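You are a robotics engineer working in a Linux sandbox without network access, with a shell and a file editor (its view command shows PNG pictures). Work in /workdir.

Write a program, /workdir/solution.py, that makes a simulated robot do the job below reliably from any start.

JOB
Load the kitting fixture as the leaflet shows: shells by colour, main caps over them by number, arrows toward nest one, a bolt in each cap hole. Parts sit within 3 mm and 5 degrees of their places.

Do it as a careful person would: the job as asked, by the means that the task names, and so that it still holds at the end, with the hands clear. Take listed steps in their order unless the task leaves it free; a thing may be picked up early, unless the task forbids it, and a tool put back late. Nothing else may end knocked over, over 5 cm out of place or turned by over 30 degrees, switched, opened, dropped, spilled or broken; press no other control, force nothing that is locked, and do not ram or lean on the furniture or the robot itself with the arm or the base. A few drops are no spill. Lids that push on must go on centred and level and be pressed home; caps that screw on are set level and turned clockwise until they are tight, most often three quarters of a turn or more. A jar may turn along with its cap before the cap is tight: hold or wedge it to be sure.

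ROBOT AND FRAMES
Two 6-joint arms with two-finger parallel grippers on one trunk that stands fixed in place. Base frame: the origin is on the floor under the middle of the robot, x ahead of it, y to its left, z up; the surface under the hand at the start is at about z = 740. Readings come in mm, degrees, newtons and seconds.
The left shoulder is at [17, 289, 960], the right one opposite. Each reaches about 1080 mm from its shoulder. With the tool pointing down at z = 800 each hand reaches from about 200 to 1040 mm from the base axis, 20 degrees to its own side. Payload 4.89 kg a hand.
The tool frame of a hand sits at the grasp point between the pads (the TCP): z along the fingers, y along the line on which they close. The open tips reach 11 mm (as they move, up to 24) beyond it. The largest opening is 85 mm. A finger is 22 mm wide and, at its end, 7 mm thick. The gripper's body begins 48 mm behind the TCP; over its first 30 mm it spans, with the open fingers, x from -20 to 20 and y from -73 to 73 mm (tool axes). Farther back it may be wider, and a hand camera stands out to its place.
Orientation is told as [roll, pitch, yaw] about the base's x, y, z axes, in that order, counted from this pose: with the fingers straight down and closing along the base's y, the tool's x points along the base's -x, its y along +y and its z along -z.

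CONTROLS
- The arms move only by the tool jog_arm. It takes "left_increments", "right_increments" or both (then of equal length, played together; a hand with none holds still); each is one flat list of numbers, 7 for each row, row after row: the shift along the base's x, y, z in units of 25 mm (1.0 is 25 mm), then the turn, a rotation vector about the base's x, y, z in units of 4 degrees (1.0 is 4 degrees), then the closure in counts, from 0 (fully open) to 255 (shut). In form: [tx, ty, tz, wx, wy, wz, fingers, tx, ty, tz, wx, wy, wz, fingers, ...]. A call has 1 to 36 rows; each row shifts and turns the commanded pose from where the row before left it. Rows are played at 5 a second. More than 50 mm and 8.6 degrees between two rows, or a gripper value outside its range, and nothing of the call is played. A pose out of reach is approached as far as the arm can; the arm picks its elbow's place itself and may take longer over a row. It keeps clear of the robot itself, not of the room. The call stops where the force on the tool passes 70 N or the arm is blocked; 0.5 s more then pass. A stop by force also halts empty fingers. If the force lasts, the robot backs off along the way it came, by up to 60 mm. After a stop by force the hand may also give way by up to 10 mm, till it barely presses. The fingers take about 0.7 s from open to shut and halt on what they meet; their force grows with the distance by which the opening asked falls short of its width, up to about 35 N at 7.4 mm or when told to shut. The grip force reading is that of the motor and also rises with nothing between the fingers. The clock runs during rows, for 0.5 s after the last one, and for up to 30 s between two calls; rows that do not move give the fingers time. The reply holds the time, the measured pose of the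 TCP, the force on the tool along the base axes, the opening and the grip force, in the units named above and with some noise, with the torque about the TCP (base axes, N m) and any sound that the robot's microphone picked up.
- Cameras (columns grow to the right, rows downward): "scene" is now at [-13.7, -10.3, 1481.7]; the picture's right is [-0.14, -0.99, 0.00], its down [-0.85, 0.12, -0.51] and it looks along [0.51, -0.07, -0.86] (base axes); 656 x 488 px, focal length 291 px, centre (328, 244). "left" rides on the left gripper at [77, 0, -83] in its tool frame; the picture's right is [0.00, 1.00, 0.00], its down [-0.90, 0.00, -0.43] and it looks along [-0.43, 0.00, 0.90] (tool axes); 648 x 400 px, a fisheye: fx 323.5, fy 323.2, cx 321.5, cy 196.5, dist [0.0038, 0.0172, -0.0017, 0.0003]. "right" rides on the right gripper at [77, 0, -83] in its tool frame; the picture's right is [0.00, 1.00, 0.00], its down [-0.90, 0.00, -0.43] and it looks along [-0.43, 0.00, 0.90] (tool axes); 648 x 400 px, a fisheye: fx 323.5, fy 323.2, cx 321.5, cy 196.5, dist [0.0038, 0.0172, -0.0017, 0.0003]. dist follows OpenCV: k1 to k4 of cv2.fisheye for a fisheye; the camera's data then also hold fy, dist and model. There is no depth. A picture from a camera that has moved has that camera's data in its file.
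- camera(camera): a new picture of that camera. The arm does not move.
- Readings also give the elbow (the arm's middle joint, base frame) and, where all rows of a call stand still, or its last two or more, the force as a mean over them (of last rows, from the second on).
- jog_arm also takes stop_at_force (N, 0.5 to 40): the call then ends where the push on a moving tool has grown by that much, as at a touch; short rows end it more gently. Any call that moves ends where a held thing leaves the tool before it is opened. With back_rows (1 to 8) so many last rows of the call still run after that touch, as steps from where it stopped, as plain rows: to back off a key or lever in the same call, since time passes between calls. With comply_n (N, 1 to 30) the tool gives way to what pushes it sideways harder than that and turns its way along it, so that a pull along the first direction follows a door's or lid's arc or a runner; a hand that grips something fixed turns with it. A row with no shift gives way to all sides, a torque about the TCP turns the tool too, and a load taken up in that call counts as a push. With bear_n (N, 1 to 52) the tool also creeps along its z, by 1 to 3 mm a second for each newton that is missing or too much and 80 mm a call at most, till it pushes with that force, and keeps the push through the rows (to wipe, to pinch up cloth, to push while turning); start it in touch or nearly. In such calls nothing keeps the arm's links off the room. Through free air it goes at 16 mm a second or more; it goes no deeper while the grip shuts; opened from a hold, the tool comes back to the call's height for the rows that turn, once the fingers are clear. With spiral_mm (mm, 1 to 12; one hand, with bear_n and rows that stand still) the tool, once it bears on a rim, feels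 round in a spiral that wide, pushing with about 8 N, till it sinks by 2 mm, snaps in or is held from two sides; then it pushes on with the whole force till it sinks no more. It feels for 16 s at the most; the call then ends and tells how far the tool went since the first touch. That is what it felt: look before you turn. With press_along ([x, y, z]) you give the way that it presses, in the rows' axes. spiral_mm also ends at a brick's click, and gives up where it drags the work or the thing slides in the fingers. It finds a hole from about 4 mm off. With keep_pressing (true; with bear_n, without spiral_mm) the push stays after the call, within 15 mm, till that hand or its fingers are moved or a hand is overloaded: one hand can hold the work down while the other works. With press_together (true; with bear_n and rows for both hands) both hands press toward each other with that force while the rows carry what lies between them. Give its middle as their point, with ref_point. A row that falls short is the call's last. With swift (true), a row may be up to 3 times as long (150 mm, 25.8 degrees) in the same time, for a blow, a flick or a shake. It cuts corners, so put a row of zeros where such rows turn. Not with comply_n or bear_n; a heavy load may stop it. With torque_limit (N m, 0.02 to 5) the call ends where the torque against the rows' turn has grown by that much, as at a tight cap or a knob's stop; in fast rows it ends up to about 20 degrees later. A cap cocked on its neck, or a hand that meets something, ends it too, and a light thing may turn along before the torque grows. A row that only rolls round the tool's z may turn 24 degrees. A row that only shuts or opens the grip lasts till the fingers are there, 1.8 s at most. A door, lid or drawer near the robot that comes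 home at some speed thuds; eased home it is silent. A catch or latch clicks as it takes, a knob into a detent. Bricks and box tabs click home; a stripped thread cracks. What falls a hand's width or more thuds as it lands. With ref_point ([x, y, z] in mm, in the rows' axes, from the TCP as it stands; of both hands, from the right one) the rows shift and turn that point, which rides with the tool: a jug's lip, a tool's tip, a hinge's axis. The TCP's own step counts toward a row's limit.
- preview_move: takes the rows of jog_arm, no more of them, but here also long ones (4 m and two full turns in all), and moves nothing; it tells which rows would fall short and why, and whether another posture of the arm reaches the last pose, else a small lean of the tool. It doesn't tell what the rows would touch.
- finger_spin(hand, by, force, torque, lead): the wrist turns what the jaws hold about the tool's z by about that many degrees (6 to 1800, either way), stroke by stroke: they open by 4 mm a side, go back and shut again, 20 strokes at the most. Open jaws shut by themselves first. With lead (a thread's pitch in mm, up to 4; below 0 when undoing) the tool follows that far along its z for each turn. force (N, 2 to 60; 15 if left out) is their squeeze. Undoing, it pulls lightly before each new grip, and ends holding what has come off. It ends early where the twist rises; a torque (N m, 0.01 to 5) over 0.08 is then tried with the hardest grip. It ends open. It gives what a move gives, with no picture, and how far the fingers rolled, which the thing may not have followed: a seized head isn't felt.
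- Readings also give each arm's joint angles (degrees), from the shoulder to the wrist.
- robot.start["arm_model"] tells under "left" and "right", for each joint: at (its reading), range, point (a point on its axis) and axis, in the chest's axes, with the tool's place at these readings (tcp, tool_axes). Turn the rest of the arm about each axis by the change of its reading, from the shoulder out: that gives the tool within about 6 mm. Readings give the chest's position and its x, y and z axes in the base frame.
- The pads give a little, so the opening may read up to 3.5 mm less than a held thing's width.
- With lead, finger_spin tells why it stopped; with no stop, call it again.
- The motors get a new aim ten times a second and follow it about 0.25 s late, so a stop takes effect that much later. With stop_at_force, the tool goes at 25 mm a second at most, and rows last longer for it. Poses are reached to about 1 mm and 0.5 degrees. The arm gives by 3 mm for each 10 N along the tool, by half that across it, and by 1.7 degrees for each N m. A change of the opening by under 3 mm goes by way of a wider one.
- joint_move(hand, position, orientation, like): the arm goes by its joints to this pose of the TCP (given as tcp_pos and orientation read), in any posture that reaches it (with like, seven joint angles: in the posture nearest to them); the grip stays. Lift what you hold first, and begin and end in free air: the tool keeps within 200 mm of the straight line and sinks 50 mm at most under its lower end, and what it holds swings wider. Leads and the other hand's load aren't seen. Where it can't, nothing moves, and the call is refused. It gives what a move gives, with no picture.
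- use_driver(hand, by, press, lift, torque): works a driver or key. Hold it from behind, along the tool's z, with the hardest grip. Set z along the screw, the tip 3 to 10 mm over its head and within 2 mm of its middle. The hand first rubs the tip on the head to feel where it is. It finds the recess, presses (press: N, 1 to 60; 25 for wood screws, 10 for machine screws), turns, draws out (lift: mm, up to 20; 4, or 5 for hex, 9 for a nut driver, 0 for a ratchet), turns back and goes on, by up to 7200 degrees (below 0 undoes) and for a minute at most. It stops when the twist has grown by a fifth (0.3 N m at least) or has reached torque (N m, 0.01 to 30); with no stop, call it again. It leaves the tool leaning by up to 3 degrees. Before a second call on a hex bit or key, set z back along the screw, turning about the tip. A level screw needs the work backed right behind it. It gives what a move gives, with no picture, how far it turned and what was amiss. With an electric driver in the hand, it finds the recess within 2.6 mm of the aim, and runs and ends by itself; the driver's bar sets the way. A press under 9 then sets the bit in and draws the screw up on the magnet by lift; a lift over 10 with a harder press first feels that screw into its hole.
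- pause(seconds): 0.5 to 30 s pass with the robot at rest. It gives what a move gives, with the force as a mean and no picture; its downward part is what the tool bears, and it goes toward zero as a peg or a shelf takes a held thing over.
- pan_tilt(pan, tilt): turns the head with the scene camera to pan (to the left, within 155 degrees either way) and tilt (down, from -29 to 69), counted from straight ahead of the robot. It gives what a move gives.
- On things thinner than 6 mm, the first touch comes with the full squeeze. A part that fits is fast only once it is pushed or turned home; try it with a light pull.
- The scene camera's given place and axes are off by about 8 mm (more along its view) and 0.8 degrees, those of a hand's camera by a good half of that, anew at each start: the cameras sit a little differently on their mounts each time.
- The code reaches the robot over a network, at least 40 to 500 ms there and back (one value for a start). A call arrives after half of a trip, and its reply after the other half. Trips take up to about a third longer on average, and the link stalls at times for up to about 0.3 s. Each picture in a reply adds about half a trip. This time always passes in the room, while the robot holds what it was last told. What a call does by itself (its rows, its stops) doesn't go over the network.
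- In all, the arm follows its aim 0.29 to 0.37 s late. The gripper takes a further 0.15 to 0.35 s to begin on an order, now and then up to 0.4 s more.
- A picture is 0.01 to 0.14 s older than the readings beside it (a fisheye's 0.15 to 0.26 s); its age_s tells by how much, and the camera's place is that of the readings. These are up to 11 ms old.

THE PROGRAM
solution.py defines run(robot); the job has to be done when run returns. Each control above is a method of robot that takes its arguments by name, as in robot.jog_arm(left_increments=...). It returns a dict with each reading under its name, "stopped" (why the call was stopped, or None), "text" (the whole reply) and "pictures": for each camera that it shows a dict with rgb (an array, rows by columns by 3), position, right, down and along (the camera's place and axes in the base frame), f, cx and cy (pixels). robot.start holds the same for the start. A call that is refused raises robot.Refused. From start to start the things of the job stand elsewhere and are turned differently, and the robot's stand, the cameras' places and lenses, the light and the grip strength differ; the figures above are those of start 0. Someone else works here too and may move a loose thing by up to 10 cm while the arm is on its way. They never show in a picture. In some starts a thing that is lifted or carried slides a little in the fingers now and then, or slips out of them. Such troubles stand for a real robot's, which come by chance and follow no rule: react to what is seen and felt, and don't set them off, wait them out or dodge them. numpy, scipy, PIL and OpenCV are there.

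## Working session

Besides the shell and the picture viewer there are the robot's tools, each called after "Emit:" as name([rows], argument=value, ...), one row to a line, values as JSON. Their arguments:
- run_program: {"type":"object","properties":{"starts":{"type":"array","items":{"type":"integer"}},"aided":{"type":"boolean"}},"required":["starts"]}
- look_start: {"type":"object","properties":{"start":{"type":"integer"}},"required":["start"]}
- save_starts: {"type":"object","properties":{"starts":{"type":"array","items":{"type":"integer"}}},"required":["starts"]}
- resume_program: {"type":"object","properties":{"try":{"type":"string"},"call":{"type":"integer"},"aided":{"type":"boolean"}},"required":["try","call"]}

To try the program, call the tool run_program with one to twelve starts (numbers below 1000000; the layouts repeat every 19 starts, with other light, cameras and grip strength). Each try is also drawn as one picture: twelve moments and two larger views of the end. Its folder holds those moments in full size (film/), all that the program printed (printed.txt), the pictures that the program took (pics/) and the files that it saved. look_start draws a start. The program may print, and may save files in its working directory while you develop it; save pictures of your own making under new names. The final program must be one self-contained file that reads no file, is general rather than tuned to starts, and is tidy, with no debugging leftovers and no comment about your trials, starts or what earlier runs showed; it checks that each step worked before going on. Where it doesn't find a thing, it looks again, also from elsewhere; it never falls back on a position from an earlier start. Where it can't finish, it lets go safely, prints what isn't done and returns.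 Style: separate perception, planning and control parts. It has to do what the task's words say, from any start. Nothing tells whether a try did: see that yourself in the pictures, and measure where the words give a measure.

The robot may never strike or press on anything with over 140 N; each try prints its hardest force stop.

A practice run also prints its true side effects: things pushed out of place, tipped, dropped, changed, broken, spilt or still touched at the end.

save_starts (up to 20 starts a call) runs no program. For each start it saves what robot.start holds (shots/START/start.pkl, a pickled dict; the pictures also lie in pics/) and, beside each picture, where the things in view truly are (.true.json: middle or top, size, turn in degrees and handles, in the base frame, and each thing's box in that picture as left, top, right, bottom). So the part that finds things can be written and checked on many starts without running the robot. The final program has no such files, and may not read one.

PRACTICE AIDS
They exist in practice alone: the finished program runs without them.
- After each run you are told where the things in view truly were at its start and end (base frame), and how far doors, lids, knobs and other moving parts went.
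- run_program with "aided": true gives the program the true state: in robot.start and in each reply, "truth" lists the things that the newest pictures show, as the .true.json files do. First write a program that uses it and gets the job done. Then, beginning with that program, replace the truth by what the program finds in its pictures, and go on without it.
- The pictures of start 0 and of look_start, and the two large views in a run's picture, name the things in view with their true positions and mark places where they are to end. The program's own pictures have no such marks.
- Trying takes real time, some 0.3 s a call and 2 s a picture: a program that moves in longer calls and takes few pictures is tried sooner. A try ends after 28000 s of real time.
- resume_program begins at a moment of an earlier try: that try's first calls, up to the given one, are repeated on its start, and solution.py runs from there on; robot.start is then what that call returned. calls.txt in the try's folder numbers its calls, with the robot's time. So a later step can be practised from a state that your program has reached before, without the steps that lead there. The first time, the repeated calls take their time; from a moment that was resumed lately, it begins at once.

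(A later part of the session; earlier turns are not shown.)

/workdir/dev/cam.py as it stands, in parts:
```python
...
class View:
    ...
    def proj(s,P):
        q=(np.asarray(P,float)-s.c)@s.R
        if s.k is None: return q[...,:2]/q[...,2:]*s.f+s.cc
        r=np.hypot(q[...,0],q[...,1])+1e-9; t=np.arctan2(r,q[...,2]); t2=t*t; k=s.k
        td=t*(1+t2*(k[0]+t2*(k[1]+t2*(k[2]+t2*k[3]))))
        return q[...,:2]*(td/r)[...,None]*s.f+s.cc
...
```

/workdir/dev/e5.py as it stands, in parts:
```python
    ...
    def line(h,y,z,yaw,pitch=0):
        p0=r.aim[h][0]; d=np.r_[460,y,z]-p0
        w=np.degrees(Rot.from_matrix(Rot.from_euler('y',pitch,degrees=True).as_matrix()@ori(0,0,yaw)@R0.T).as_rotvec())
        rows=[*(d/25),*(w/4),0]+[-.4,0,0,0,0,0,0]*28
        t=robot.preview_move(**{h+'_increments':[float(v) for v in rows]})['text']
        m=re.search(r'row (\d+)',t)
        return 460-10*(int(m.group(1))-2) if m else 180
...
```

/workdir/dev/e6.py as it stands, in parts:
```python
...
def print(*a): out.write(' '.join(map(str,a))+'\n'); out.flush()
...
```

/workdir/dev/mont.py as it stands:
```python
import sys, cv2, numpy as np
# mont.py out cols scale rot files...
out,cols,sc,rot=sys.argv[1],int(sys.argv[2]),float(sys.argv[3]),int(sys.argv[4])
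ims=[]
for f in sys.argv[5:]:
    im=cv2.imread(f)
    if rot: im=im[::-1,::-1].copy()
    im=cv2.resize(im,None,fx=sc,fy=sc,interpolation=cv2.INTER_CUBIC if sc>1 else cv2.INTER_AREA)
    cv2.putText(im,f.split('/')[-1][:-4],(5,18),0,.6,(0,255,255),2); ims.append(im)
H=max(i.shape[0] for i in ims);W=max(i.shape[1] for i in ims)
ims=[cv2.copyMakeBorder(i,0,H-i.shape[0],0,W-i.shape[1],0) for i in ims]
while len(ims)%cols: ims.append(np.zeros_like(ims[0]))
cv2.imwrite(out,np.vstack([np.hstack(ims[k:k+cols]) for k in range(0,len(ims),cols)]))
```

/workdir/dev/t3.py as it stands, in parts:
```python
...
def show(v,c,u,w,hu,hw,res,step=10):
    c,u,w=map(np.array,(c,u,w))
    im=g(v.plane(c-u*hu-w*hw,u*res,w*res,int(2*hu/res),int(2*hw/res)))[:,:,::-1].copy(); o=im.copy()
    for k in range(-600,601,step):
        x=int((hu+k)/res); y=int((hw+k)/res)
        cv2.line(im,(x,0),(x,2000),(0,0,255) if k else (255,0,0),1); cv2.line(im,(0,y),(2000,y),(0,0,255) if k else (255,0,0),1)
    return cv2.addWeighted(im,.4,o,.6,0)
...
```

View /workdir/start0/pics/000_scene.png

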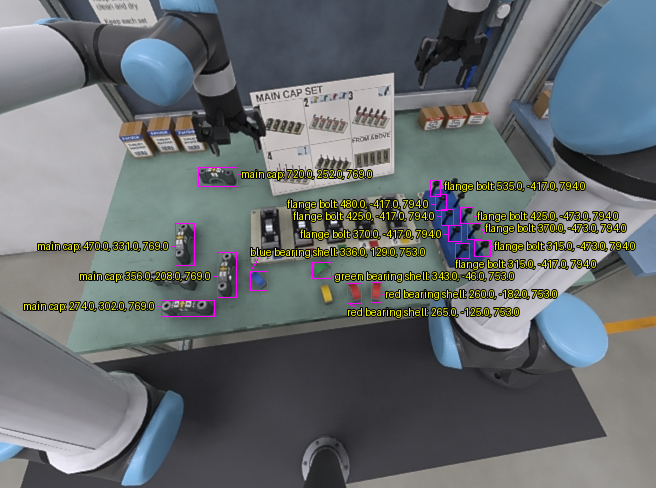

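```bash
cd /workdir; ls shots shots/0 shots/0/pics; ls runs/010_start0 runs/010_start0/pics; cat shots/0/pics/*scene.true.json | head -c 3000; python dev/mont.py v/a.png 4 0.75 0 $(for i in 0 1 2 3 4 5 6 7 8 9 10 11; do ls shots/$i/pics/*scene.png; done)
```

```text
shots:
0
1
10
11
12
13
14
15
16
17
18
2
3
4
5
6
7
8
9

shots/0:
pics
start.pkl

shots/0/pics:
000_left.json
000_left.png
000_left.true.json
000_right.json
000_right.png
000_right.true.json
000_scene.json
000_scene.png
000_scene.true.json
runs/010_start0:
calls.txt
film
film.png
log.pkl
pics
printed.txt
solution.py

runs/010_start0/pics:
000_left.json
000_left.png
000_right.json
000_right.png
000_scene.json
000_scene.png
005_right.json
005_right.png
007_right.json
007_right.png
010_right.json
010_right.png
012_right.json
012_right.png
015_right.json
015_right.png
021_right.json
021_right.png
025_right.json
025_right.png
029_right.json
029_right.png
033_right.json
033_right.png
040_right.json
040_right.png
043_left.json
043_left.png
047_left.json
047_left.png
052_left.json
052_left.png
055_left.json
055_left.png
057_left.json
057_left.png
060_scene.json
060_scene.png
{"time_s": 0.0, "things": [{"name": "blue bearing shell", "centre": [336.0, 129.0, 753.0], "size": [19.0, 53.0, 27.0], "yaw": -54.0, "tilt": 0, "foot_top_z": [740.0, 767.0], "box": [250, 271, 267, 290]}, {"name": "main cap", "centre": [356.0, 208.0, 769.0], "size": [24.0, 112.0, 58.0], "yaw": -96.0, "tilt": 0, "foot_top_z": [740.0, 798.0], "box": [217, 252, 236, 297]}, {"name": "flange bolt", "centre": [315.0, -417.0, 794.0], "size": [21.0, 21.0, 93.0], "yaw": -90.0, "tilt": 0, "foot_top_z": [748.0, 841.0], "box": [455, 243, 469, 258]}, {"name": "flange bolt", "centre": [370.0, -417.0, 794.0], "size": [21.0, 21.0, 93.0], "yaw": -73.0, "tilt": 0, "foot_top_z":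 [748.0, 841.0], "box": [448, 225, 461, 241]}, {"name": "red bearing shell", "centre": [260.0, -182.0, 753.0], "size": [19.0, 53.0, 27.0], "yaw": 72.0, "tilt": 0, "foot_top_z": [740.0, 767.0], "box": [371, 282, 381, 302]}, {"name": "main cap", "centre": [470.0, 331.0, 769.0], "size": [24.0, 112.0, 58.0], "yaw": -91.0, "tilt": 0, "foot_top_z": [740.0, 798.0], "box": [175, 223, 194, 265]}, {"name": "flange bolt", "centre": [425.0, -417.0, 794.0], "size": [21.0, 21.0, 93.0], "yaw": -56.0, "tilt": 0, "foot_top_z": [748.0, 841.0], "box": [441, 209, 453, 225]}, {"name": "flange bolt", "centre": [480.0, -417.0, 794.0], "size": [21.0, 21.0, 93.0], "yaw": -39.0, "tilt": 0, "foot_top_z": [748.0, 841.0], "box": [435, 194, 446, 210]}, {"name": "green bearing shell", "centre": [343.0, -46.0, 753.0], "size": [19.0, 53.0, 27.0], "yaw": -152.0, "tilt": 0, "foot_top_z": [740.0, 767.0], "box": [312, 262, 331, 278]}, {"name": "main cap", "centre": [720.0, 252.0, 769.0], "size": [24.0, 112.0, 58.0], "yaw": -13.0, "tilt": 0, "foot_top_z": [740.0, 798.0], "box": [198, 167, 237, 186]}, {"name": "flange bolt", "centre": [535.0, -417.0, 794.0], "size": [21.0, 21.0, 93.0], "yaw": -22.0, "tilt": 0, "foot_top_z": [748.0, 841.0], "box": [430, 180, 440, 196]}, {"name": "flange bolt", "centre": [315.0, -473.0, 794.0], "size": [21.0, 21.0, 93.0], "yaw": -5.0, "tilt": 0, "foot_top_z": [748.0, 841.0], "box": [474, 240, 490, 256]}, {"name": "red bearing shell", "centre": [265.0, -125.0, 753.0], "size": [19.0, 53.0, 27.0], "yaw": 101.0, "tilt": 0, "foot_top_z": [740.0, 767.0], "box": [347, 283, 361, 303]}, {"name": "main cap", "centre": [274.0, 302.0, 769.0], "size": [24.0, 112.0, 58.0], "yaw": 174.0, "tilt": 0, "foot_top_z": [740.0, 798.0], "box": [161, 300, 214, 316]}, {"name": "flange bolt", "centre": [370.0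, -473.0, 794.0], "size": [21.0, 21.0, 93.0], "yaw": 12.0, "tilt": 0, "foot_top_z": [748.0, 841.0], "box": [467, 223, 481, 239]}, {"name": "flange bolt", "centre": [425.0, -473.0, 794.0], "size": [21.0, 21.0, 93.0], "yaw": 29.0, "tilt": 0, "foot_top_z": [748.0, 841.0], "box": [460, 207, 473, 223]}]}
```

View /workdir/v/a.png

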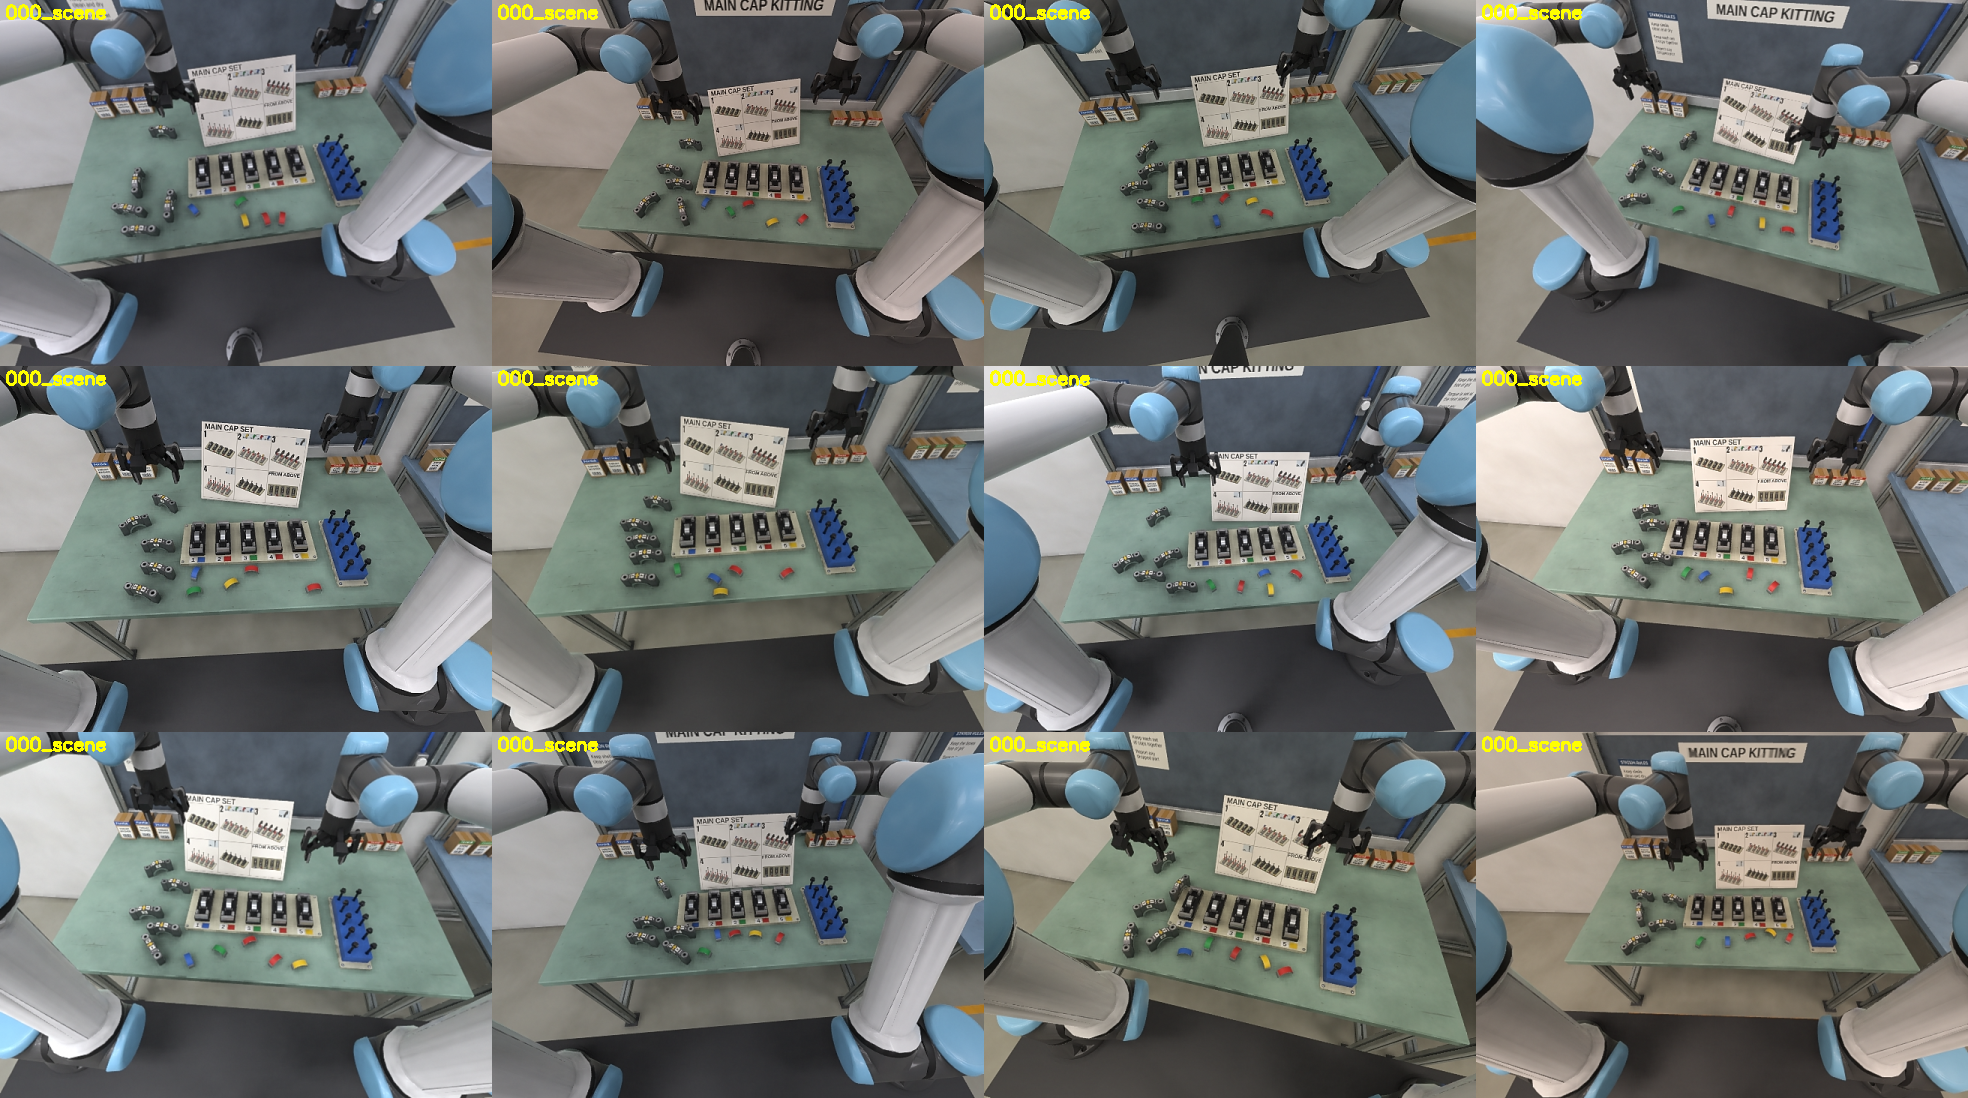

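```bash
cd /workdir; python - <<'E'
import pickle,cv2,numpy as np
for r in ('004','005','006','010'):
    L=pickle.load(open(f'runs/{r}_start0/log.pkl','rb'))
    print(r,[(i,l['tag'],l['cam'][0]) for i,l in enumerate(L)])
L=pickle.load(open(f'runs/005_start0/log.pkl','rb'))
print(L[0]['pic'].keys(), {k:v for k,v in L[0]['pic'].items() if k!='rgb'})
print(L[0]['read'])
L6=pickle.load(open(f'runs/006_start0/log.pkl','rb'))
ims=[L[i]['pic']['rgb'][::-1,::-1,::-1] for i in (0,5,8,12,16,20) if i<len(L)]+[l['pic']['rgb'][::-1,::-1,::-1] for l in L6[::max(1,len(L6)//6)]][:6]
while len(ims)%3: ims.append(ims[0]*0)
cv2.imwrite('v/b.png',np.vstack([np.hstack(ims[k:k+3]) for k in range(0,len(ims),3)]))
E
```

```text
004 [(0, 'fix', 'l'), (1, 'fix', 'l'), (2, 'fix', 'l'), (3, 'fix', 'l'), (4, 'fix', 'l'), (5, 'fix', 'l'), (6, 'fix', 'l'), (7, 'fix', 'l'), (8, 'fix', 'l'), (9, 'fix', 'l'), (10, 'fix', 'l'), (11, 'fix', 'l'), (12, 'fix', 'l'), (13, 'fix', 'l'), (14, 'fix', 'l'), (15, 'fix', 'l'), (16, 'fix', 'l'), (17, 'fix', 'l'), (18, 'fix', 'l'), (19, 'fix', 'l'), (20, 'fix', 'l'), (21, 'fix', 'l'), (22, 'shut', 'l'), (23, 'half', 'l'), (24, 'hand', 's'), (25, 'hand', 'r'), (26, 'hand', 'r')]
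005 [(0, 'fix', 'r'), (1, 'fix', 'r'), (2, 'fix', 'r'), (3, 'fix', 'r'), (4, 'fix', 'r'), (5, 'fix', 'r'), (6, 'fix', 'r'), (7, 'bolt', 'r'), (8, 'bolt', 'r'), (9, 'bolt', 'r'), (10, 'bolt', 'r'), (11, 'bolt', 'r'), (12, 'cap', 'l'), (13, 'cap', 'l'), (14, 'cap', 'l'), (15, 'cap', 'l'), (16, 'shell', 'l'), (17, 'shell', 'l'), (18, 'shell', 'l'), (19, 'shell', 'l')]
006 [(0, 'held', 'l'), (1, 'held', 'l'), (2, 'held', 'r')]
010 [(0, 'hand', 'r'), (1, 'hand', 'r'), (2, 'hand', 'r'), (3, 'hand', 'r'), (4, 'hand', 'r'), (5, 'rack', 'r'), (6, 'rack', 'r'), (7, 'rack', 'r'), (8, 'rack', 'r'), (9, 'held', 'r'), (10, 'bolt', 'l'), (11, 'leaf', 'l'), (12, 'leaf', 'l'), (13, 'table', 'l'), (14, 'table', 'l'), (15, 'table', 's')]
dict_keys(['position', 'right', 'down', 'along', 'f', 'cx', 'cy', 'fy', 'dist', 'model', 'age_s', 'rgb']) {'position': array([ 341.9, -150.8,  984.7]), 'right': array([-0.0013,  1.    , -0.0023]), 'down': array([0.9022, 0.0022, 0.4314]), 'along': array([ 0.4314, -0.0016, -0.9022]), 'f': 323.5, 'cx': 321.5, 'cy': 196.5, 'fy': 323.2, 'dist': array([ 0.0038,  0.0172, -0.0017,  0.0003]), 'model': 'fisheye', 'age_s': 0.169}
{'stopped': None, 'clock': 77.0, 'left_tcp_pos': [451.0, 331.0, 949.4], 'left_orientation': [0.0, 0.0, 0.1], 'left_wrist_force': [-0.1, 0.5, 0.1], 'left_mean force': [-0.41, -0.03, -0.03], 'left_torque': [0.01, -0.01, 0.0], 'left_finger_gap': 85.1, 'left_grasp_force': 0.1, 'left_joint angles': [-6.7, -8.9, 0.0, 127.6, 118.7, 90.0, -6.6], 'left_elbow': [-5.9, 404.8, 1379.0], 'right_tcp_pos': [418.6, -150.7, 900.6], 'right_orientation': [-0.1, 0.0, 0.1], 'right_wrist_force': [0.5, 0.0, -0.7], 'right_mean force': [-0.12, 0.41, -0.31], 'right_torque': [0.01, 0.01, 0.01], 'right_finger_gap': 85.3, 'right_grasp_force': 0.0, 'right_joint angles': [19.6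, 2.6, 0.0, 125.4, 128.1, 90.1, 19.5], 'right_elbow': [75.4, -407.0, 1384.0], "right joints allow a turn about the tool's z of": [150.0, -190.0], 'chest position': [-0.1, 0.0, 959.9], 'chest axes': [[1.0, 0.0, 0.0], [0.0, 1.0, 0.0], [0.0, 0.0, 1.0]], 'head pan, tilt': [-8.1, 59.1], 'truth': [{'name': 'blue bearing shell', 'centre': [336.0, 129.0, 753.0], 'size': [19.0, 53.0, 27.0], 'yaw': -54.0, 'tilt': 0, 'foot_top_z': [740.0, 767.0]}, {'name': 'main cap', 'centre': [356.0, 208.0, 769.0], 'size': [24.0, 112.0, 58.0], 'yaw': -96.0, 'tilt': 0, 'foot_top_z': [740.0, 798.0]}, {'name': 'flange bolt', 'centre': [315.0, -417.0, 794.0], 'size': [21.0, 21.0, 93.0], 'yaw': -90.0, 'tilt': 0, 'foot_top_z': [748.0, 841.0]}, {'name': 'flange bolt', 'centre': [370.0, -417.0, 794.0], 'size': [21.0, 21.0, 93.0], 'yaw': -73.0, 'tilt': 0, 'foot_top_z': [748.0, 841.0]}, {'name': 'red bearing shell', 'centre': [260.0, -182.0, 753.0], 'size': [19.0, 53.0, 27.0], 'yaw': 72.0, 'tilt': 0, 'foot_top_z': [740.0, 767.0]}, {'name': 'main cap', 'centre': [470.0, 331.0, 769.0], 'size': [24.0, 112.0, 58.0], 'yaw': -91.0, 'tilt': 0, 'foot_top_z': [740.0, 798.0]}, {'name': 'flange bolt', 'centre': [425.0, -417.0, 794.0], 'size': [21.0, 21.0, 93.0], 'yaw': -56.0, 'tilt': 0, 'foot_top_z': [748.0, 841.0]}, {'name': 'flange bolt', 'centre': [480.0, -417.0, 794.0], 'size': [21.0, 21.0, 93.0], 'yaw': -39.0, 'tilt': 0, 'foot_top_z': [748.0, 841.0]}, {'name': 'green bearing shell', 'centre': [343.0, -46.0, 753.0], 'size': [19.0, 53.0, 27.0], 'yaw': -152.0, 'tilt': 0, 'foot_top_z': [740.0, 767.0]}, {'name': 'main cap', 'centre': [720.0, 252.0, 769.0], 'size': [24.0, 112.0, 58.0], 'yaw': -13.0, 'tilt': 0, 'foot_top_z': [740.0, 798.0]}, {'name': 'flange bolt', 'centre': [535.0, -417.0, 794.0], 'size': [21.0, 21.0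, 93.0], 'yaw': -22.0, 'tilt': 0, 'foot_top_z': [748.0, 841.0]}, {'name': 'flange bolt', 'centre': [315.0, -473.0, 794.0], 'size': [21.0, 21.0, 93.0], 'yaw': -5.0, 'tilt': 0, 'foot_top_z': [748.0, 841.0]}, {'name': 'red bearing shell', 'centre': [265.0, -125.0, 753.0], 'size': [19.0, 53.0, 27.0], 'yaw': 101.0, 'tilt': 0, 'foot_top_z': [740.0, 767.0]}, {'name': 'main cap', 'centre': [274.0, 302.0, 769.0], 'size': [24.0, 112.0, 58.0], 'yaw': 174.0, 'tilt': 0, 'foot_top_z': [740.0, 798.0]}, {'name': 'flange bolt', 'centre': [370.0, -473.0, 794.0], 'size': [21.0, 21.0, 93.0], 'yaw': 12.0, 'tilt': 0, 'foot_top_z': [748.0, 841.0]}, {'name': 'flange bolt', 'centre': [425.0, -473.0, 794.0], 'size': [21.0, 21.0, 93.0], 'yaw': 29.0, 'tilt': 0, 'foot_top_z': [748.0, 841.0]}]}
```

View /workdir/v/b.png

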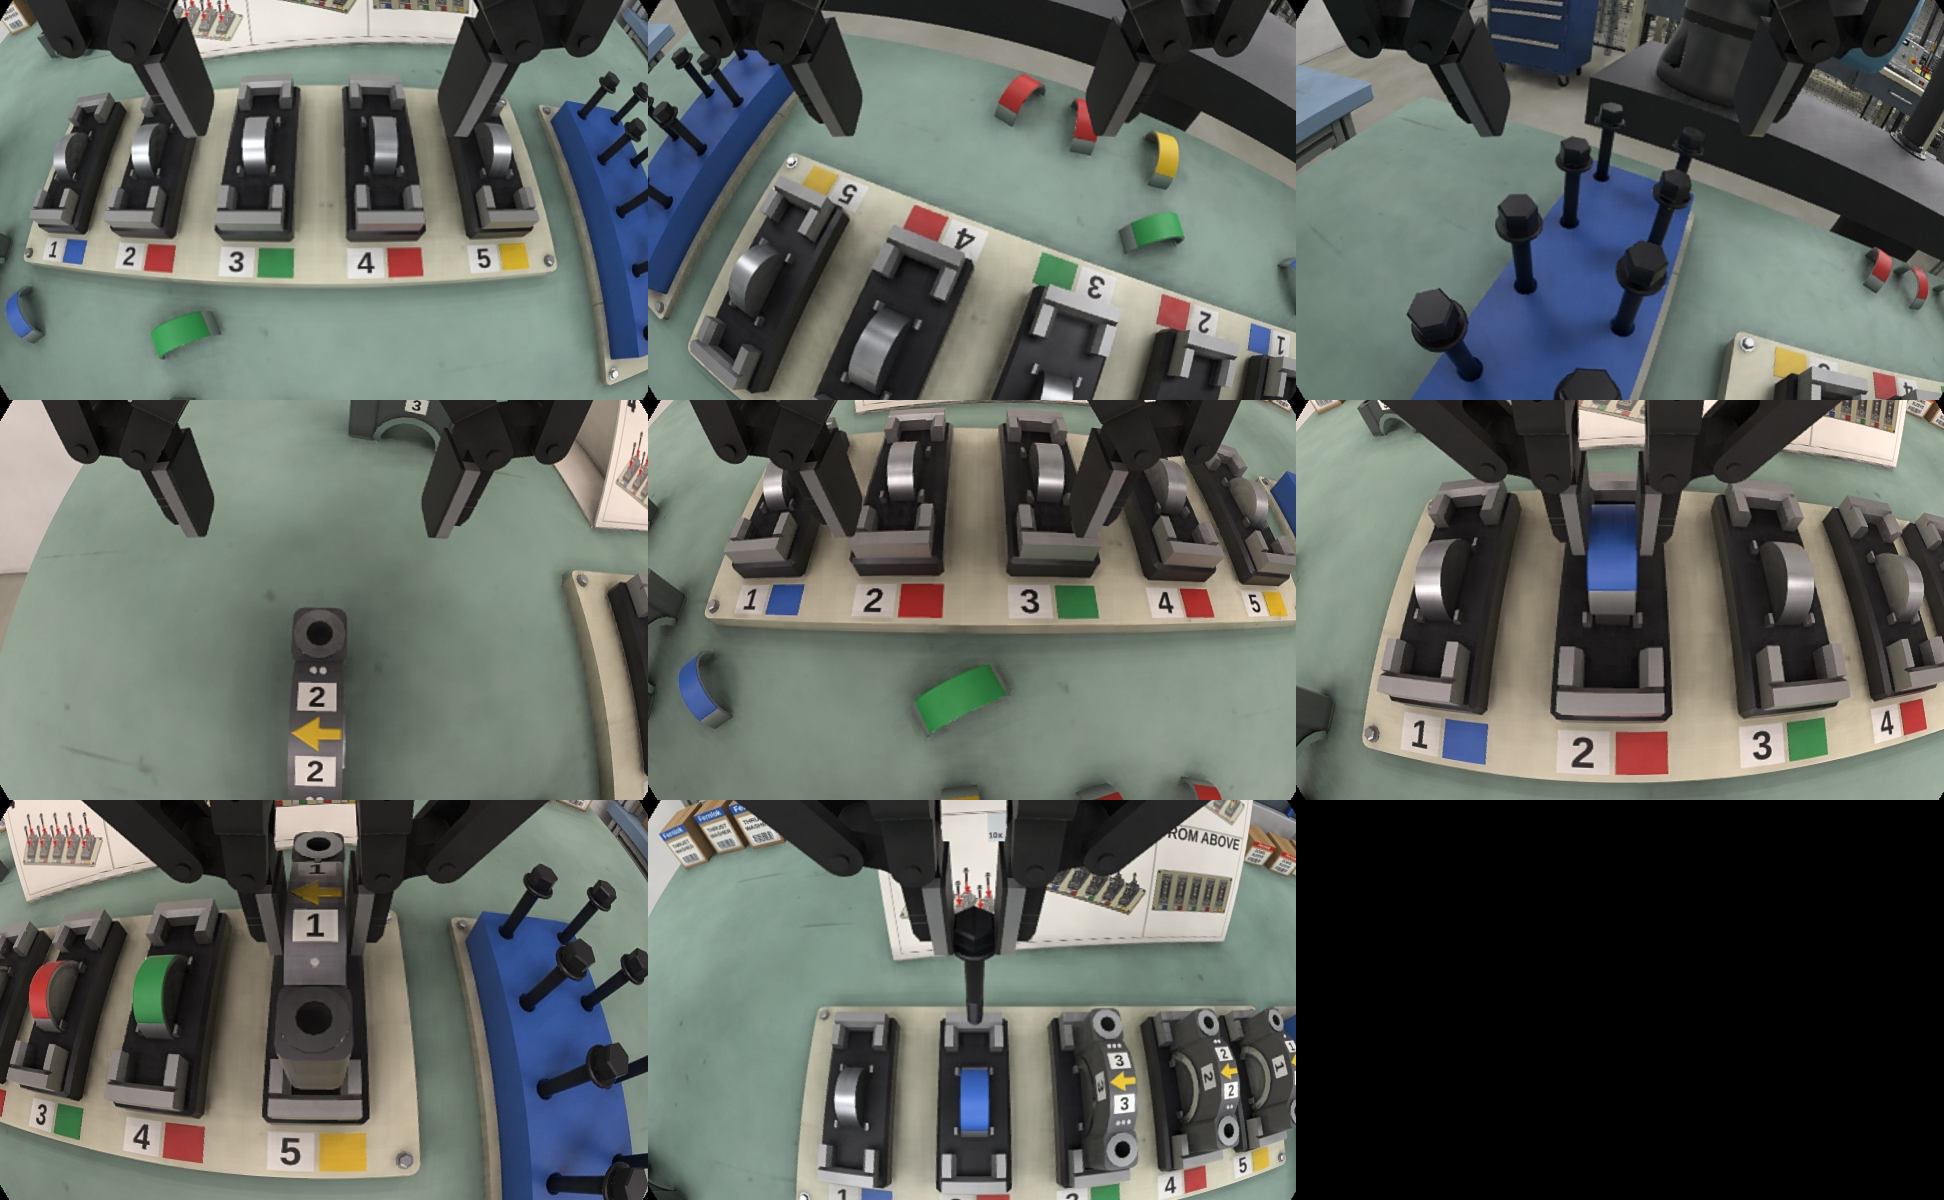

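```bash
cd /workdir; df -h . | tail -1; du -sh runs; python - <<'E'
import pickle,json,numpy as np
np.set_printoptions(precision=2,suppress=True,linewidth=170)
s=pickle.load(open('shots/3/start.pkl','rb'))
print([k for k in s])
for h in ('left','right'):
    m=s['arm_model'][h]
    print(h, type(m)); 
    if isinstance(m,dict):
        for k,v in m.items():
            if isinstance(v,list) and isinstance(v[0],dict):
                for j in v: print('  ',j)
            else: print(' ',k,v)
for i in range(19):
    s=pickle.load(open(f'shots/{i}/start.pkl','rb')); t=json.load(open(f'shots/{i}/pics/000_scene.true.json'))['things']
    b=np.array([x['centre'] for x in t if 'bolt' in x['name']])
    print(i,'F',b[:,0].min()+170,b[:,1].max()+317,'L',s['left_tcp_pos'],s['left_orientation'],'R',s['right_tcp_pos'],s['right_orientation'],s['head pan, tilt'],s['chest position'], round(s['pictures']['scene']['f']),round(s['pictures']['left']['f']))
E
```

```text
/dev/vda        252G  1.6G   80G   2% /
180M	runs
['stopped', 'text', 'clock', 'left_tcp_pos', 'left_orientation', 'left_wrist_force', 'left_torque', 'left_finger_gap', 'left_grasp_force', 'left_joint angles', 'left_elbow', 'right_tcp_pos', 'right_orientation', 'right_wrist_force', 'right_torque', 'right_finger_gap', 'right_grasp_force', 'right_joint angles', 'right_elbow', 'chest position', 'chest axes', 'head pan, tilt', 'pictures', 'arm_model']
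left <class 'dict'>
  at [-18.91, 2.97, 0.0, 93.63, 96.6, 90.0, -18.9]
  range [[-170.0, 170.0], [-95.0, 112.0], [0.0, 0.0], [2.0, 164.0], [-66.0, 273.0], [-170.0, 170.0], [-175.0, 175.0]]
  point [[60.0, 420.0, 0.0], [104.7, 289.4, 0.0], [104.7, 289.4, 0.0], [83.1, 420.5, 424.4], [451.5, 546.7, 379.4], [492.6, 426.5, 379.4], [587.3, 458.9, 279.4]]
  axis [[0.0, 0.0, -1.0], [-0.324, 0.946, 0.0], [0.0, 0.0, 0.0], [-0.324, 0.946, 0.0], [0.324, -0.946, 0.0], [0.946, 0.324, 0.0001], [-0.0001, 0.0, 1.0]]
  slides [False, False, False, False, False, False, False]
  tcp [587.3, 458.9, 137.4]
  tool_axes [[-1.0, 0.0, -0.0001], [0.0, 1.0, 0.0], [0.0001, 0.0, -1.0]]
right <class 'dict'>
  at [19.63, 13.0, 0.0, 94.69, 107.71, 90.0, 19.62]
  range [[-170.0, 170.0], [-95.0, 112.0], [0.0, 0.0], [2.0, 164.0], [-66.0, 273.0], [-170.0, 170.0], [-175.0, 175.0]]
  point [[60.0, -420.0, 0.0], [13.6, -290.0, 0.0], [13.6, -290.0, 0.0], [147.7, -381.3, 414.1], [499.5, -255.8, 295.0], [456.8, -136.2, 295.0], [551.0, -102.6, 195.0]]
  axis [[0.0, 0.0, 1.0], [-0.3359, 0.9419, 0.0], [0.0, 0.0, 0.0], [-0.3359, 0.9419, 0.0], [0.3359, -0.9419, 0.0], [-0.9419, -0.3359, -0.0002], [0.0002, 0.0, -1.0]]
  slides [False, False, False, False, False, False, False]
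  tcp [551.1, -102.6, 52.9]
  tool_axes [[-1.0, -0.0001, -0.0002], [-0.0001, 1.0, 0.0], [0.0002, 0.0, -1.0]]
0 F 485.0 -100.0 L [547.6, 119.2, 1015.2] [0.0, 0.0, 0.1] R [635.1, -378.3, 1084.7] [-0.1, 0.0, 0.1] [-8.1, 59.1] [-0.1, 0.0, 959.9] 291 324
1 F 535.0 0.0 L [507.5, 237.8, 1078.2] [0.0, 0.0, 0.0] R [661.5, -250.8, 1063.5] [0.0, 0.0, 0.0] [4.5, 55.5] [0.2, -0.1, 960.1] 275 324
2 F 485.0 -50.0 L [593.8, 193.7, 1070.4] [0.0, 0.0, 0.0] R [568.1, -308.2, 1085.3] [0.0, 0.0, 0.0] [-8.1, 59.7] [-0.2, 0.1, 959.9] 272 324
3 F 585.0 100.0 L [587.3, 459.0, 1097.5] [0.0, 0.0, 0.0] R [551.1, -102.7, 1013.0] [0.0, 0.0, 0.0] [14.1, 51.6] [0.2, 0.1, 959.9] 293 324
4 F 585.0 -50.0 L [526.9, 191.3, 1086.2] [0.0, 0.0, 0.0] R [648.3, -319.5, 1088.8] [0.0, 0.0, 0.0] [-2.9, 53.4] [0.0, 0.1, 960.0] 338 324
5 F 585.0 -50.0 L [612.5, 197.4, 1025.2] [0.0, 0.0, 0.0] R [594.5, -309.6, 1089.3] [0.0, 0.0, 0.0] [-4.5, 54.7] [0.1, 0.1, 959.8] 321 324
6 F 535.0 -100.0 L [557.3, 59.8, 1070.4] [0.0, 0.0, 0.0] R [595.9, -481.5, 1010.6] [0.0, 0.0, 0.0] [-4.3, 55.0] [-0.1, -0.2, 960.1] 282 324
7 F 535.0 50.0 L [536.9, 301.0, 1085.4] [0.0, 0.0, 0.0] R [589.6, -254.1, 1062.4] [0.0, 0.0, 0.0] [5.3, 55.5] [-0.0, -0.1, 960.1] 292 324
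8 F 535.0 0.0 L [595.3, 268.0, 1077.4] [0.0, 0.0, 0.0] R [527.5, -189.6, 1023.9] [0.0, 0.0, 0.0] [3.2, 55.1] [-0.1, -0.0, 960.0] 321 324
9 F 635.0 -50.0 L [539.0, 153.5, 1062.0] [0.0, 0.0, 0.1] R [708.8, -297.3, 1002.5] [0.0, 0.0, 0.0] [-4.1, 51.8] [-0.1, 0.0, 960.0] 309 324
10 F 535.0 100.0 L [491.0, 378.6, 1016.1] [0.0, 0.0, 0.0] R [548.0, -118.4, 1057.8] [0.0, 0.0, 0.0] [13.1, 53.5] [0.2, -0.0, 960.1] 332 324
11 F 635.0 -50.0 L [544.1, 135.3, 1068.6] [0.0, 0.0, 0.1] R [587.6, -325.7, 1095.8] [0.0, 0.0, 0.0] [1.9, 50.7] [-0.1, -0.1, 959.9] 277 324
12 F 585.0 100.0 L [649.9, 430.0, 1064.2] [0.0, 0.0, 0.0] R [586.4, -196.7, 1097.0] [0.0, 0.0, 0.0] [7.4, 51.5] [0.0, 0.0, 960.1] 327 324
13 F 535.0 -50.0 L [550.9, 103.4, 1046.6] [0.0, 0.0, 0.0] R [652.7, -345.6, 1096.7] [0.0, 0.0, 0.0] [-4.1, 55.1] [0.0, 0.1, 960.0] 341 324
14 F 485.0 0.0 L [576.8, 184.2, 1100.2] [0.0, 0.0, 0.0] R [585.0, -197.6, 1015.5] [0.0, 0.0, 0.0] [1.1, 56.7] [-0.0, -0.2, 960.0] 310 324
15 F 585.0 -50.0 L [544.4, 133.7, 1099.3] [0.0, 0.0, 0.1] R [517.2, -344.8, 1088.2] [0.0, 0.0, 0.0] [-1.5, 54.8] [-0.1, -0.0, 959.9] 261 324
16 F 485.0 -50.0 L [617.4, 153.0, 1027.2] [0.0, 0.0, 0.0] R [676.4, -413.0, 1080.4] [0.0, 0.0, 0.0] [2.0, 57.2] [-0.1, -0.1, 959.9] 311 324
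17 F 535.0 -50.0 L [650.6, 187.4, 1010.4] [0.0, 0.0, 0.0] R [540.5, -343.7, 1108.1] [0.0, 0.0, 0.0] [-5.3, 57.0] [0.0, -0.0, 960.0] 283 324
18 F 485.0 50.0 L [604.9, 417.5, 1091.6] [0.0, 0.0, 0.0] R [589.2, -162.4, 1089.7] [0.0, 0.0, 0.0] [4.7, 58.8] [-0.0, -0.2, 959.9] 336 324
```

```bash
mkdir -p /workdir/src && cd /workdir && cat > src/p0_head.py <<'E'
"""Load the main-cap kitting fixture: five shells by colour, five caps by number, ten bolts.

The file has five parts: geometry, models, perception, planning and control; the job at its
end ties them together. Lengths are in mm, angles in degrees, forces in N. A pose is a 4 x 4
matrix, in the base frame unless it is said otherwise.
"""
import cv2
import numpy as np
from scipy.ndimage import gaussian_filter1d
from scipy.optimize import least_squares, linear_sum_assignment
from scipy.spatial import cKDTree
from scipy.spatial.transform import Rotation

# ======================================================================================
# Geometry
# ======================================================================================

X, Y, Z = np.eye(3)
FINGERS_DOWN = np.diag([-1.0, 1.0, -1.0])


def unit(vectors):
    return vectors / (np.linalg.norm(vectors, axis=-1, keepdims=True) + 1e-12)


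def turn(rotation_vectors):
    """Rotation matrices from rotation vectors in degrees."""
    return Rotation.from_rotvec(rotation_vectors, degrees=True).as_matrix()


def turn_of(axes):
    """Rotation vectors in degrees from rotation matrices."""
    return Rotation.from_matrix(axes).as_rotvec(degrees=True)


def swing(start, end):
    """The smallest rotation that takes one direction to another."""
    axis = np.cross(start, end)
    angle = np.degrees(np.arctan2(np.linalg.norm(axis), start @ end))
    if np.linalg.norm(axis) < 1e-6:
        axis = np.cross(start, np.eye(3)[np.argmin(np.abs(start))])
    return turn(unit(axis) * angle)


def frame(place=(0, 0, 0), axes=np.eye(3)):
    """A pose, or a stack of poses, from places and axes."""
    place, axes = np.asarray(place, float), np.asarray(axes, float)
    pose = np.zeros(np.broadcast_shapes(place.shape[:-1], axes.shape[:-2]) + (4, 4))
    pose[..., :3, :3], pose[..., :3, 3], pose[..., 3, 3] = axes, place, 1
    return pose


def nudge(six):
    """The pose given by a shift and a rotation vector."""
    return frame(six[..., :3], turn(six[..., 3:]))


def shifted(pose, by):
    return frame(pose[..., :3, 3] + by, pose[..., :3, :3])


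def inverse(pose):
    return np.linalg.inv(pose)


def apply(pose, points):
    """Points of a frame, told in its parent frame; a stack of poses gives a stack of results."""
    place = pose[:3, 3] if pose.ndim == 2 else pose[..., None, :3, 3]
    return points @ np.swapaxes(pose[..., :3, :3], -1, -2) + place


def apart(first, second):
    """Distance and angle between two poses."""
    step = inverse(first) @ second
    return np.linalg.norm(step[:3, 3]), np.linalg.norm(turn_of(step[:3, :3]))


def angle_to(direction, other):
    return np.degrees(np.arccos(np.clip(direction @ other, -1, 1)))


def heading(direction):
    return np.degrees(np.arctan2(direction[..., 1], direction[..., 0]))


def wrapped(angle):
    return (angle + 180) % 360 - 180


def arc(radius, start, end, corners):
    angles = np.radians(np.linspace(start, end, corners))
    return radius * np.c_[np.cos(angles), np.sin(angles)]


def ring(radius, corners):
    return arc(radius, 0, 360, corners + 1)[:-1]


def rectangle(left, right, low, high):
    return np.array([(left, low), (right, low), (right, high), (left, high)], float)


E
cat > dev/g1.py <<'E'
import sys; sys.path.insert(0,'dev')
from cam import *
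import t3
from t3 import show
m=np.load('dev/m0_left.npy')
L=pickle.load(open('runs/004_start0/log.pkl','rb'))+pickle.load(open('runs/005_start0/log.pkl','rb'))
caps=[t for t in L[27+12]['truth'] if 'cap' in t['name']]
caps=[((356,208),-96),((470,331),-91),((720,252),-13),((274,302),174)]
res=[]
for i,l in enumerate(L):
    if l['cam']!='left': continue
    v=View(l['pic'],m)
    for (x,y),yaw in caps:
        c=np.array([x,y,769.]); n=np.array([np.cos(np.radians(yaw)),np.sin(np.radians(yaw)),0]); d=v.c-c
        uv=v.proj(c)
        if 60<uv[0]<590 and 40<uv[1]<370 and (d@v.R[:,2])<0:
            res.append((abs(d@n)/np.linalg.norm(d)**2*323,i,(x,y),yaw,np.sign(d@n),uv))
res.sort(key=lambda r:-r[0])
for r in res[:8]: print(r)
ims=[]
for r in res[:4]:
    v=View(L[r[1]]['pic'],m); yaw=r[3]; n=np.array([np.cos(np.radians(yaw)),np.sin(np.radians(yaw)),0])*r[4]
    ims.append(show(v,np.array([*r[2],770.])+12*n,np.cross([0,0,1],n),[0,0,-1],70,40,.16))
v=View(L[27+12]['pic'],m)
for z in (789,797): ims.append(show(v,[470,331,z],[1,0,0],[0,-1,0],70,40,.16))
cv2.imwrite('v/a.png',np.vstack([np.hstack(ims[k:k+2]) for k in (0,2,4)]))
E
sed -i 's/^L=pickle.load.*$/L=pickle.load(open("runs\/010_start0\/log.pkl","rb"))/' dev/t3.py; python dev/g1.py
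```

```text
(np.float64(2.0150284064760347), 41, (470, 331), -91, np.float64(-1.0), array([330.44, 193.87]))
(np.float64(1.6078124963680134), 42, (470, 331), -91, np.float64(-1.0), array([330.93, 212.46]))
(np.float64(1.0746081534524223), 41, (356, 208), -96, np.float64(-1.0), array([186.89, 267.15]))
(np.float64(1.0226545670983969), 42, (356, 208), -96, np.float64(-1.0), array([187.2 , 309.16]))
(np.float64(0.9103047449999876), 46, (356, 208), -96, np.float64(1.0), array([563.99, 291.89]))
(np.float64(0.8831760740950813), 45, (356, 208), -96, np.float64(1.0), array([576.71, 354.98]))
(np.float64(0.7973432838273434), 17, (356, 208), -96, np.float64(1.0), array([448.87, 289.42]))
(np.float64(0.758602351331648), 18, (356, 208), -96, np.float64(1.0), array([568.18, 150.82]))
```

View /workdir/v/a.png

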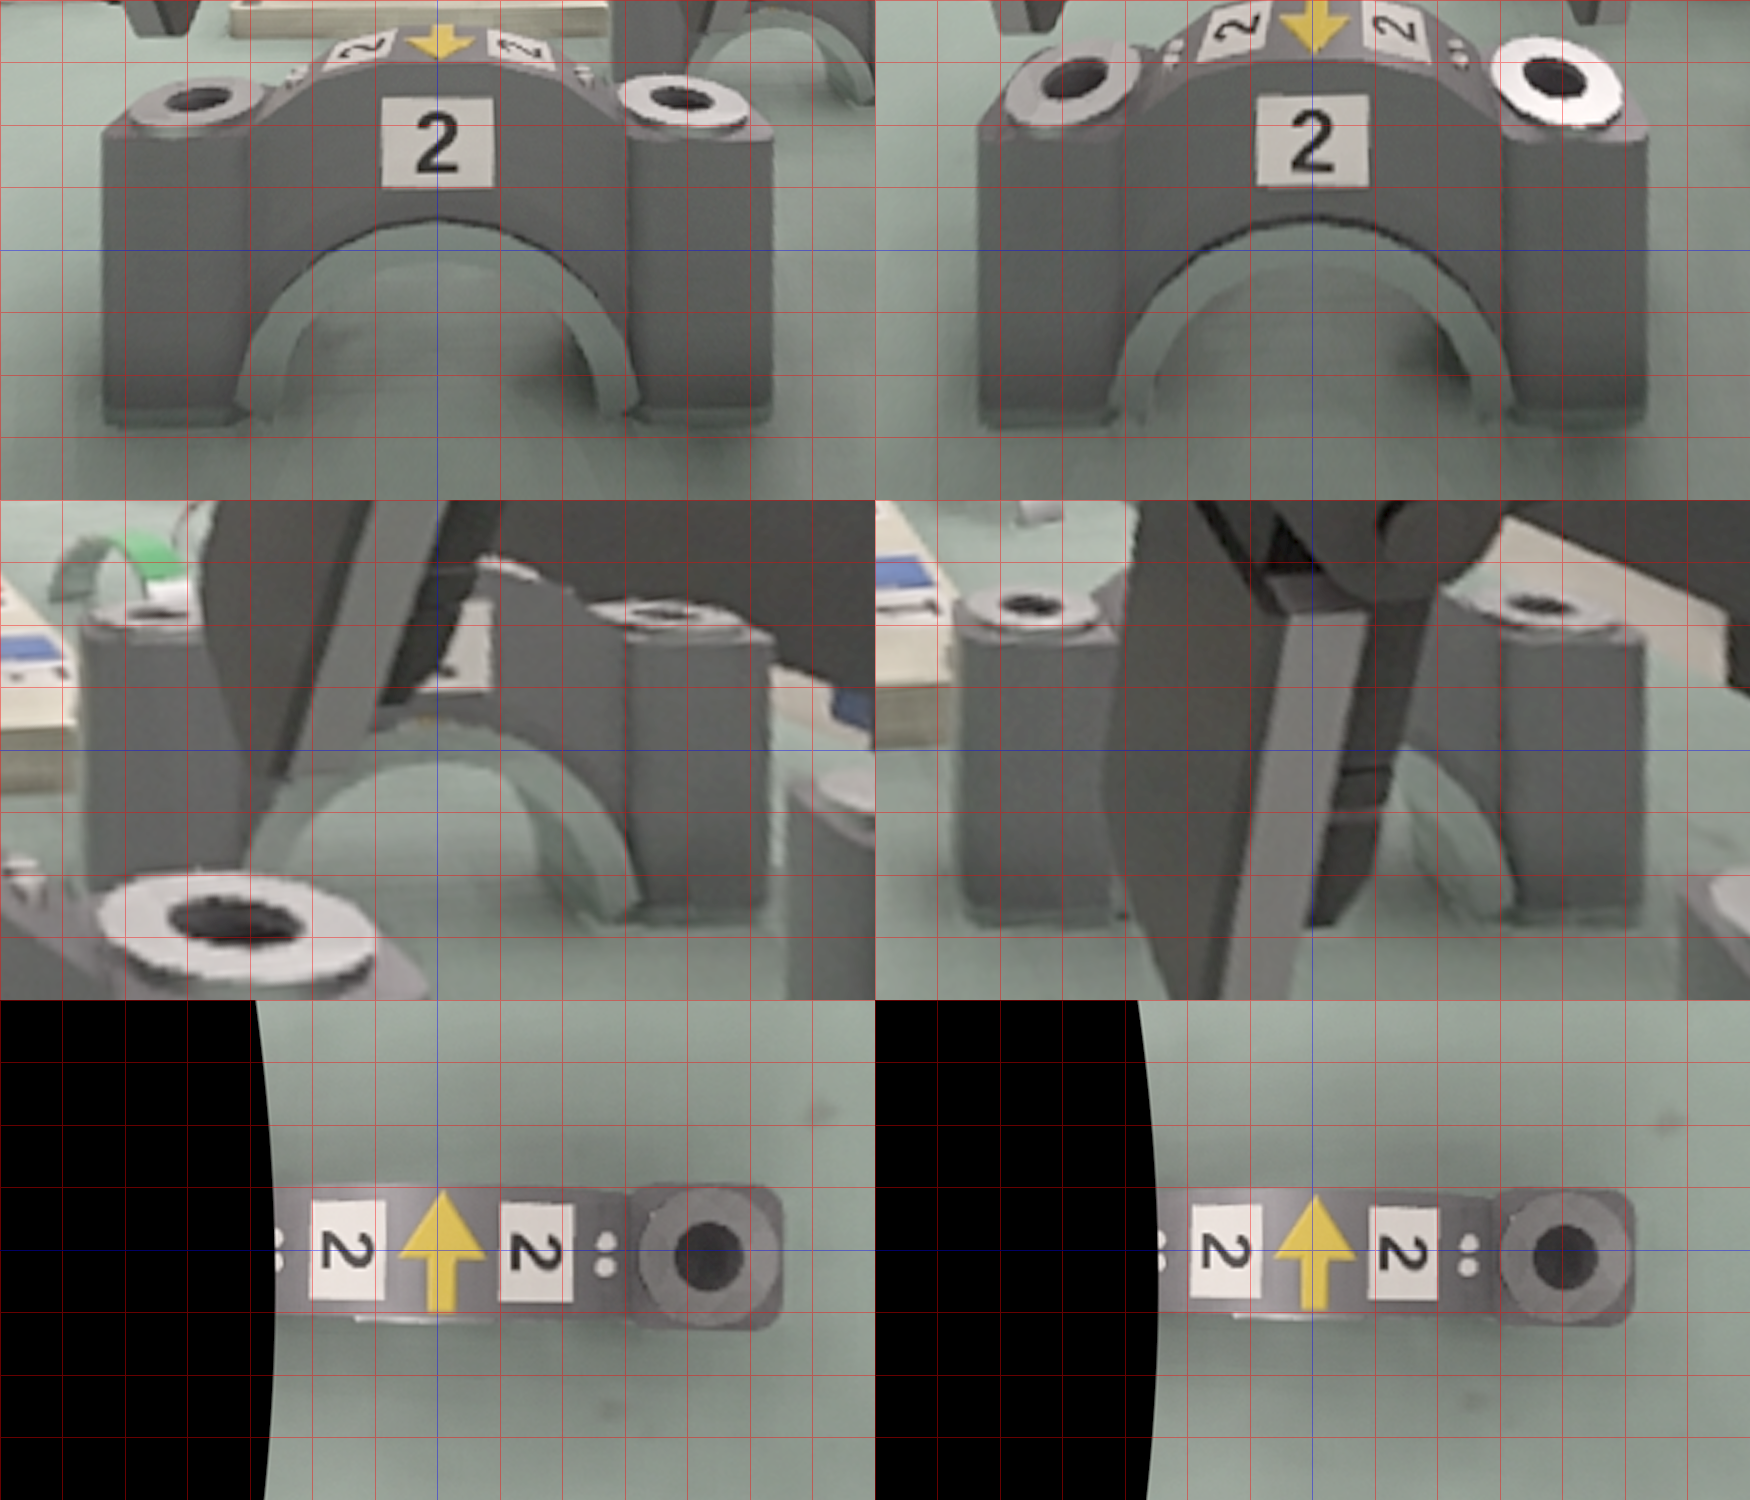

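```bash
cd /workdir && python - <<'E'
import sys; sys.path.insert(0,'dev')
from cam import *
L=pickle.load(open('runs/010_start0/log.pkl','rb'))
def z(i,s=1.45):
    im=L[i]['pic']['rgb'][:,:,::-1]; im=cv2.resize(im,None,fx=s,fy=s,interpolation=cv2.INTER_CUBIC).copy()
    for u in range(0,660,50):
        cv2.line(im,(int(u*s),0),(int(u*s),12),(0,0,255),1); cv2.putText(im,str(u),(int(u*s),24),0,.45,(0,0,255),1)
        cv2.line(im,(0,int(u*s)),(12,int(u*s)),(0,0,255),1); cv2.putText(im,str(u),(12,int(u*s)),0,.45,(0,0,255),1)
    return im[:580,:939]
cv2.imwrite('v/a.png',np.vstack([np.hstack([z(11),z(12)]),np.hstack([z(13),z(15)])]))
E
```

```text
(no output)
```

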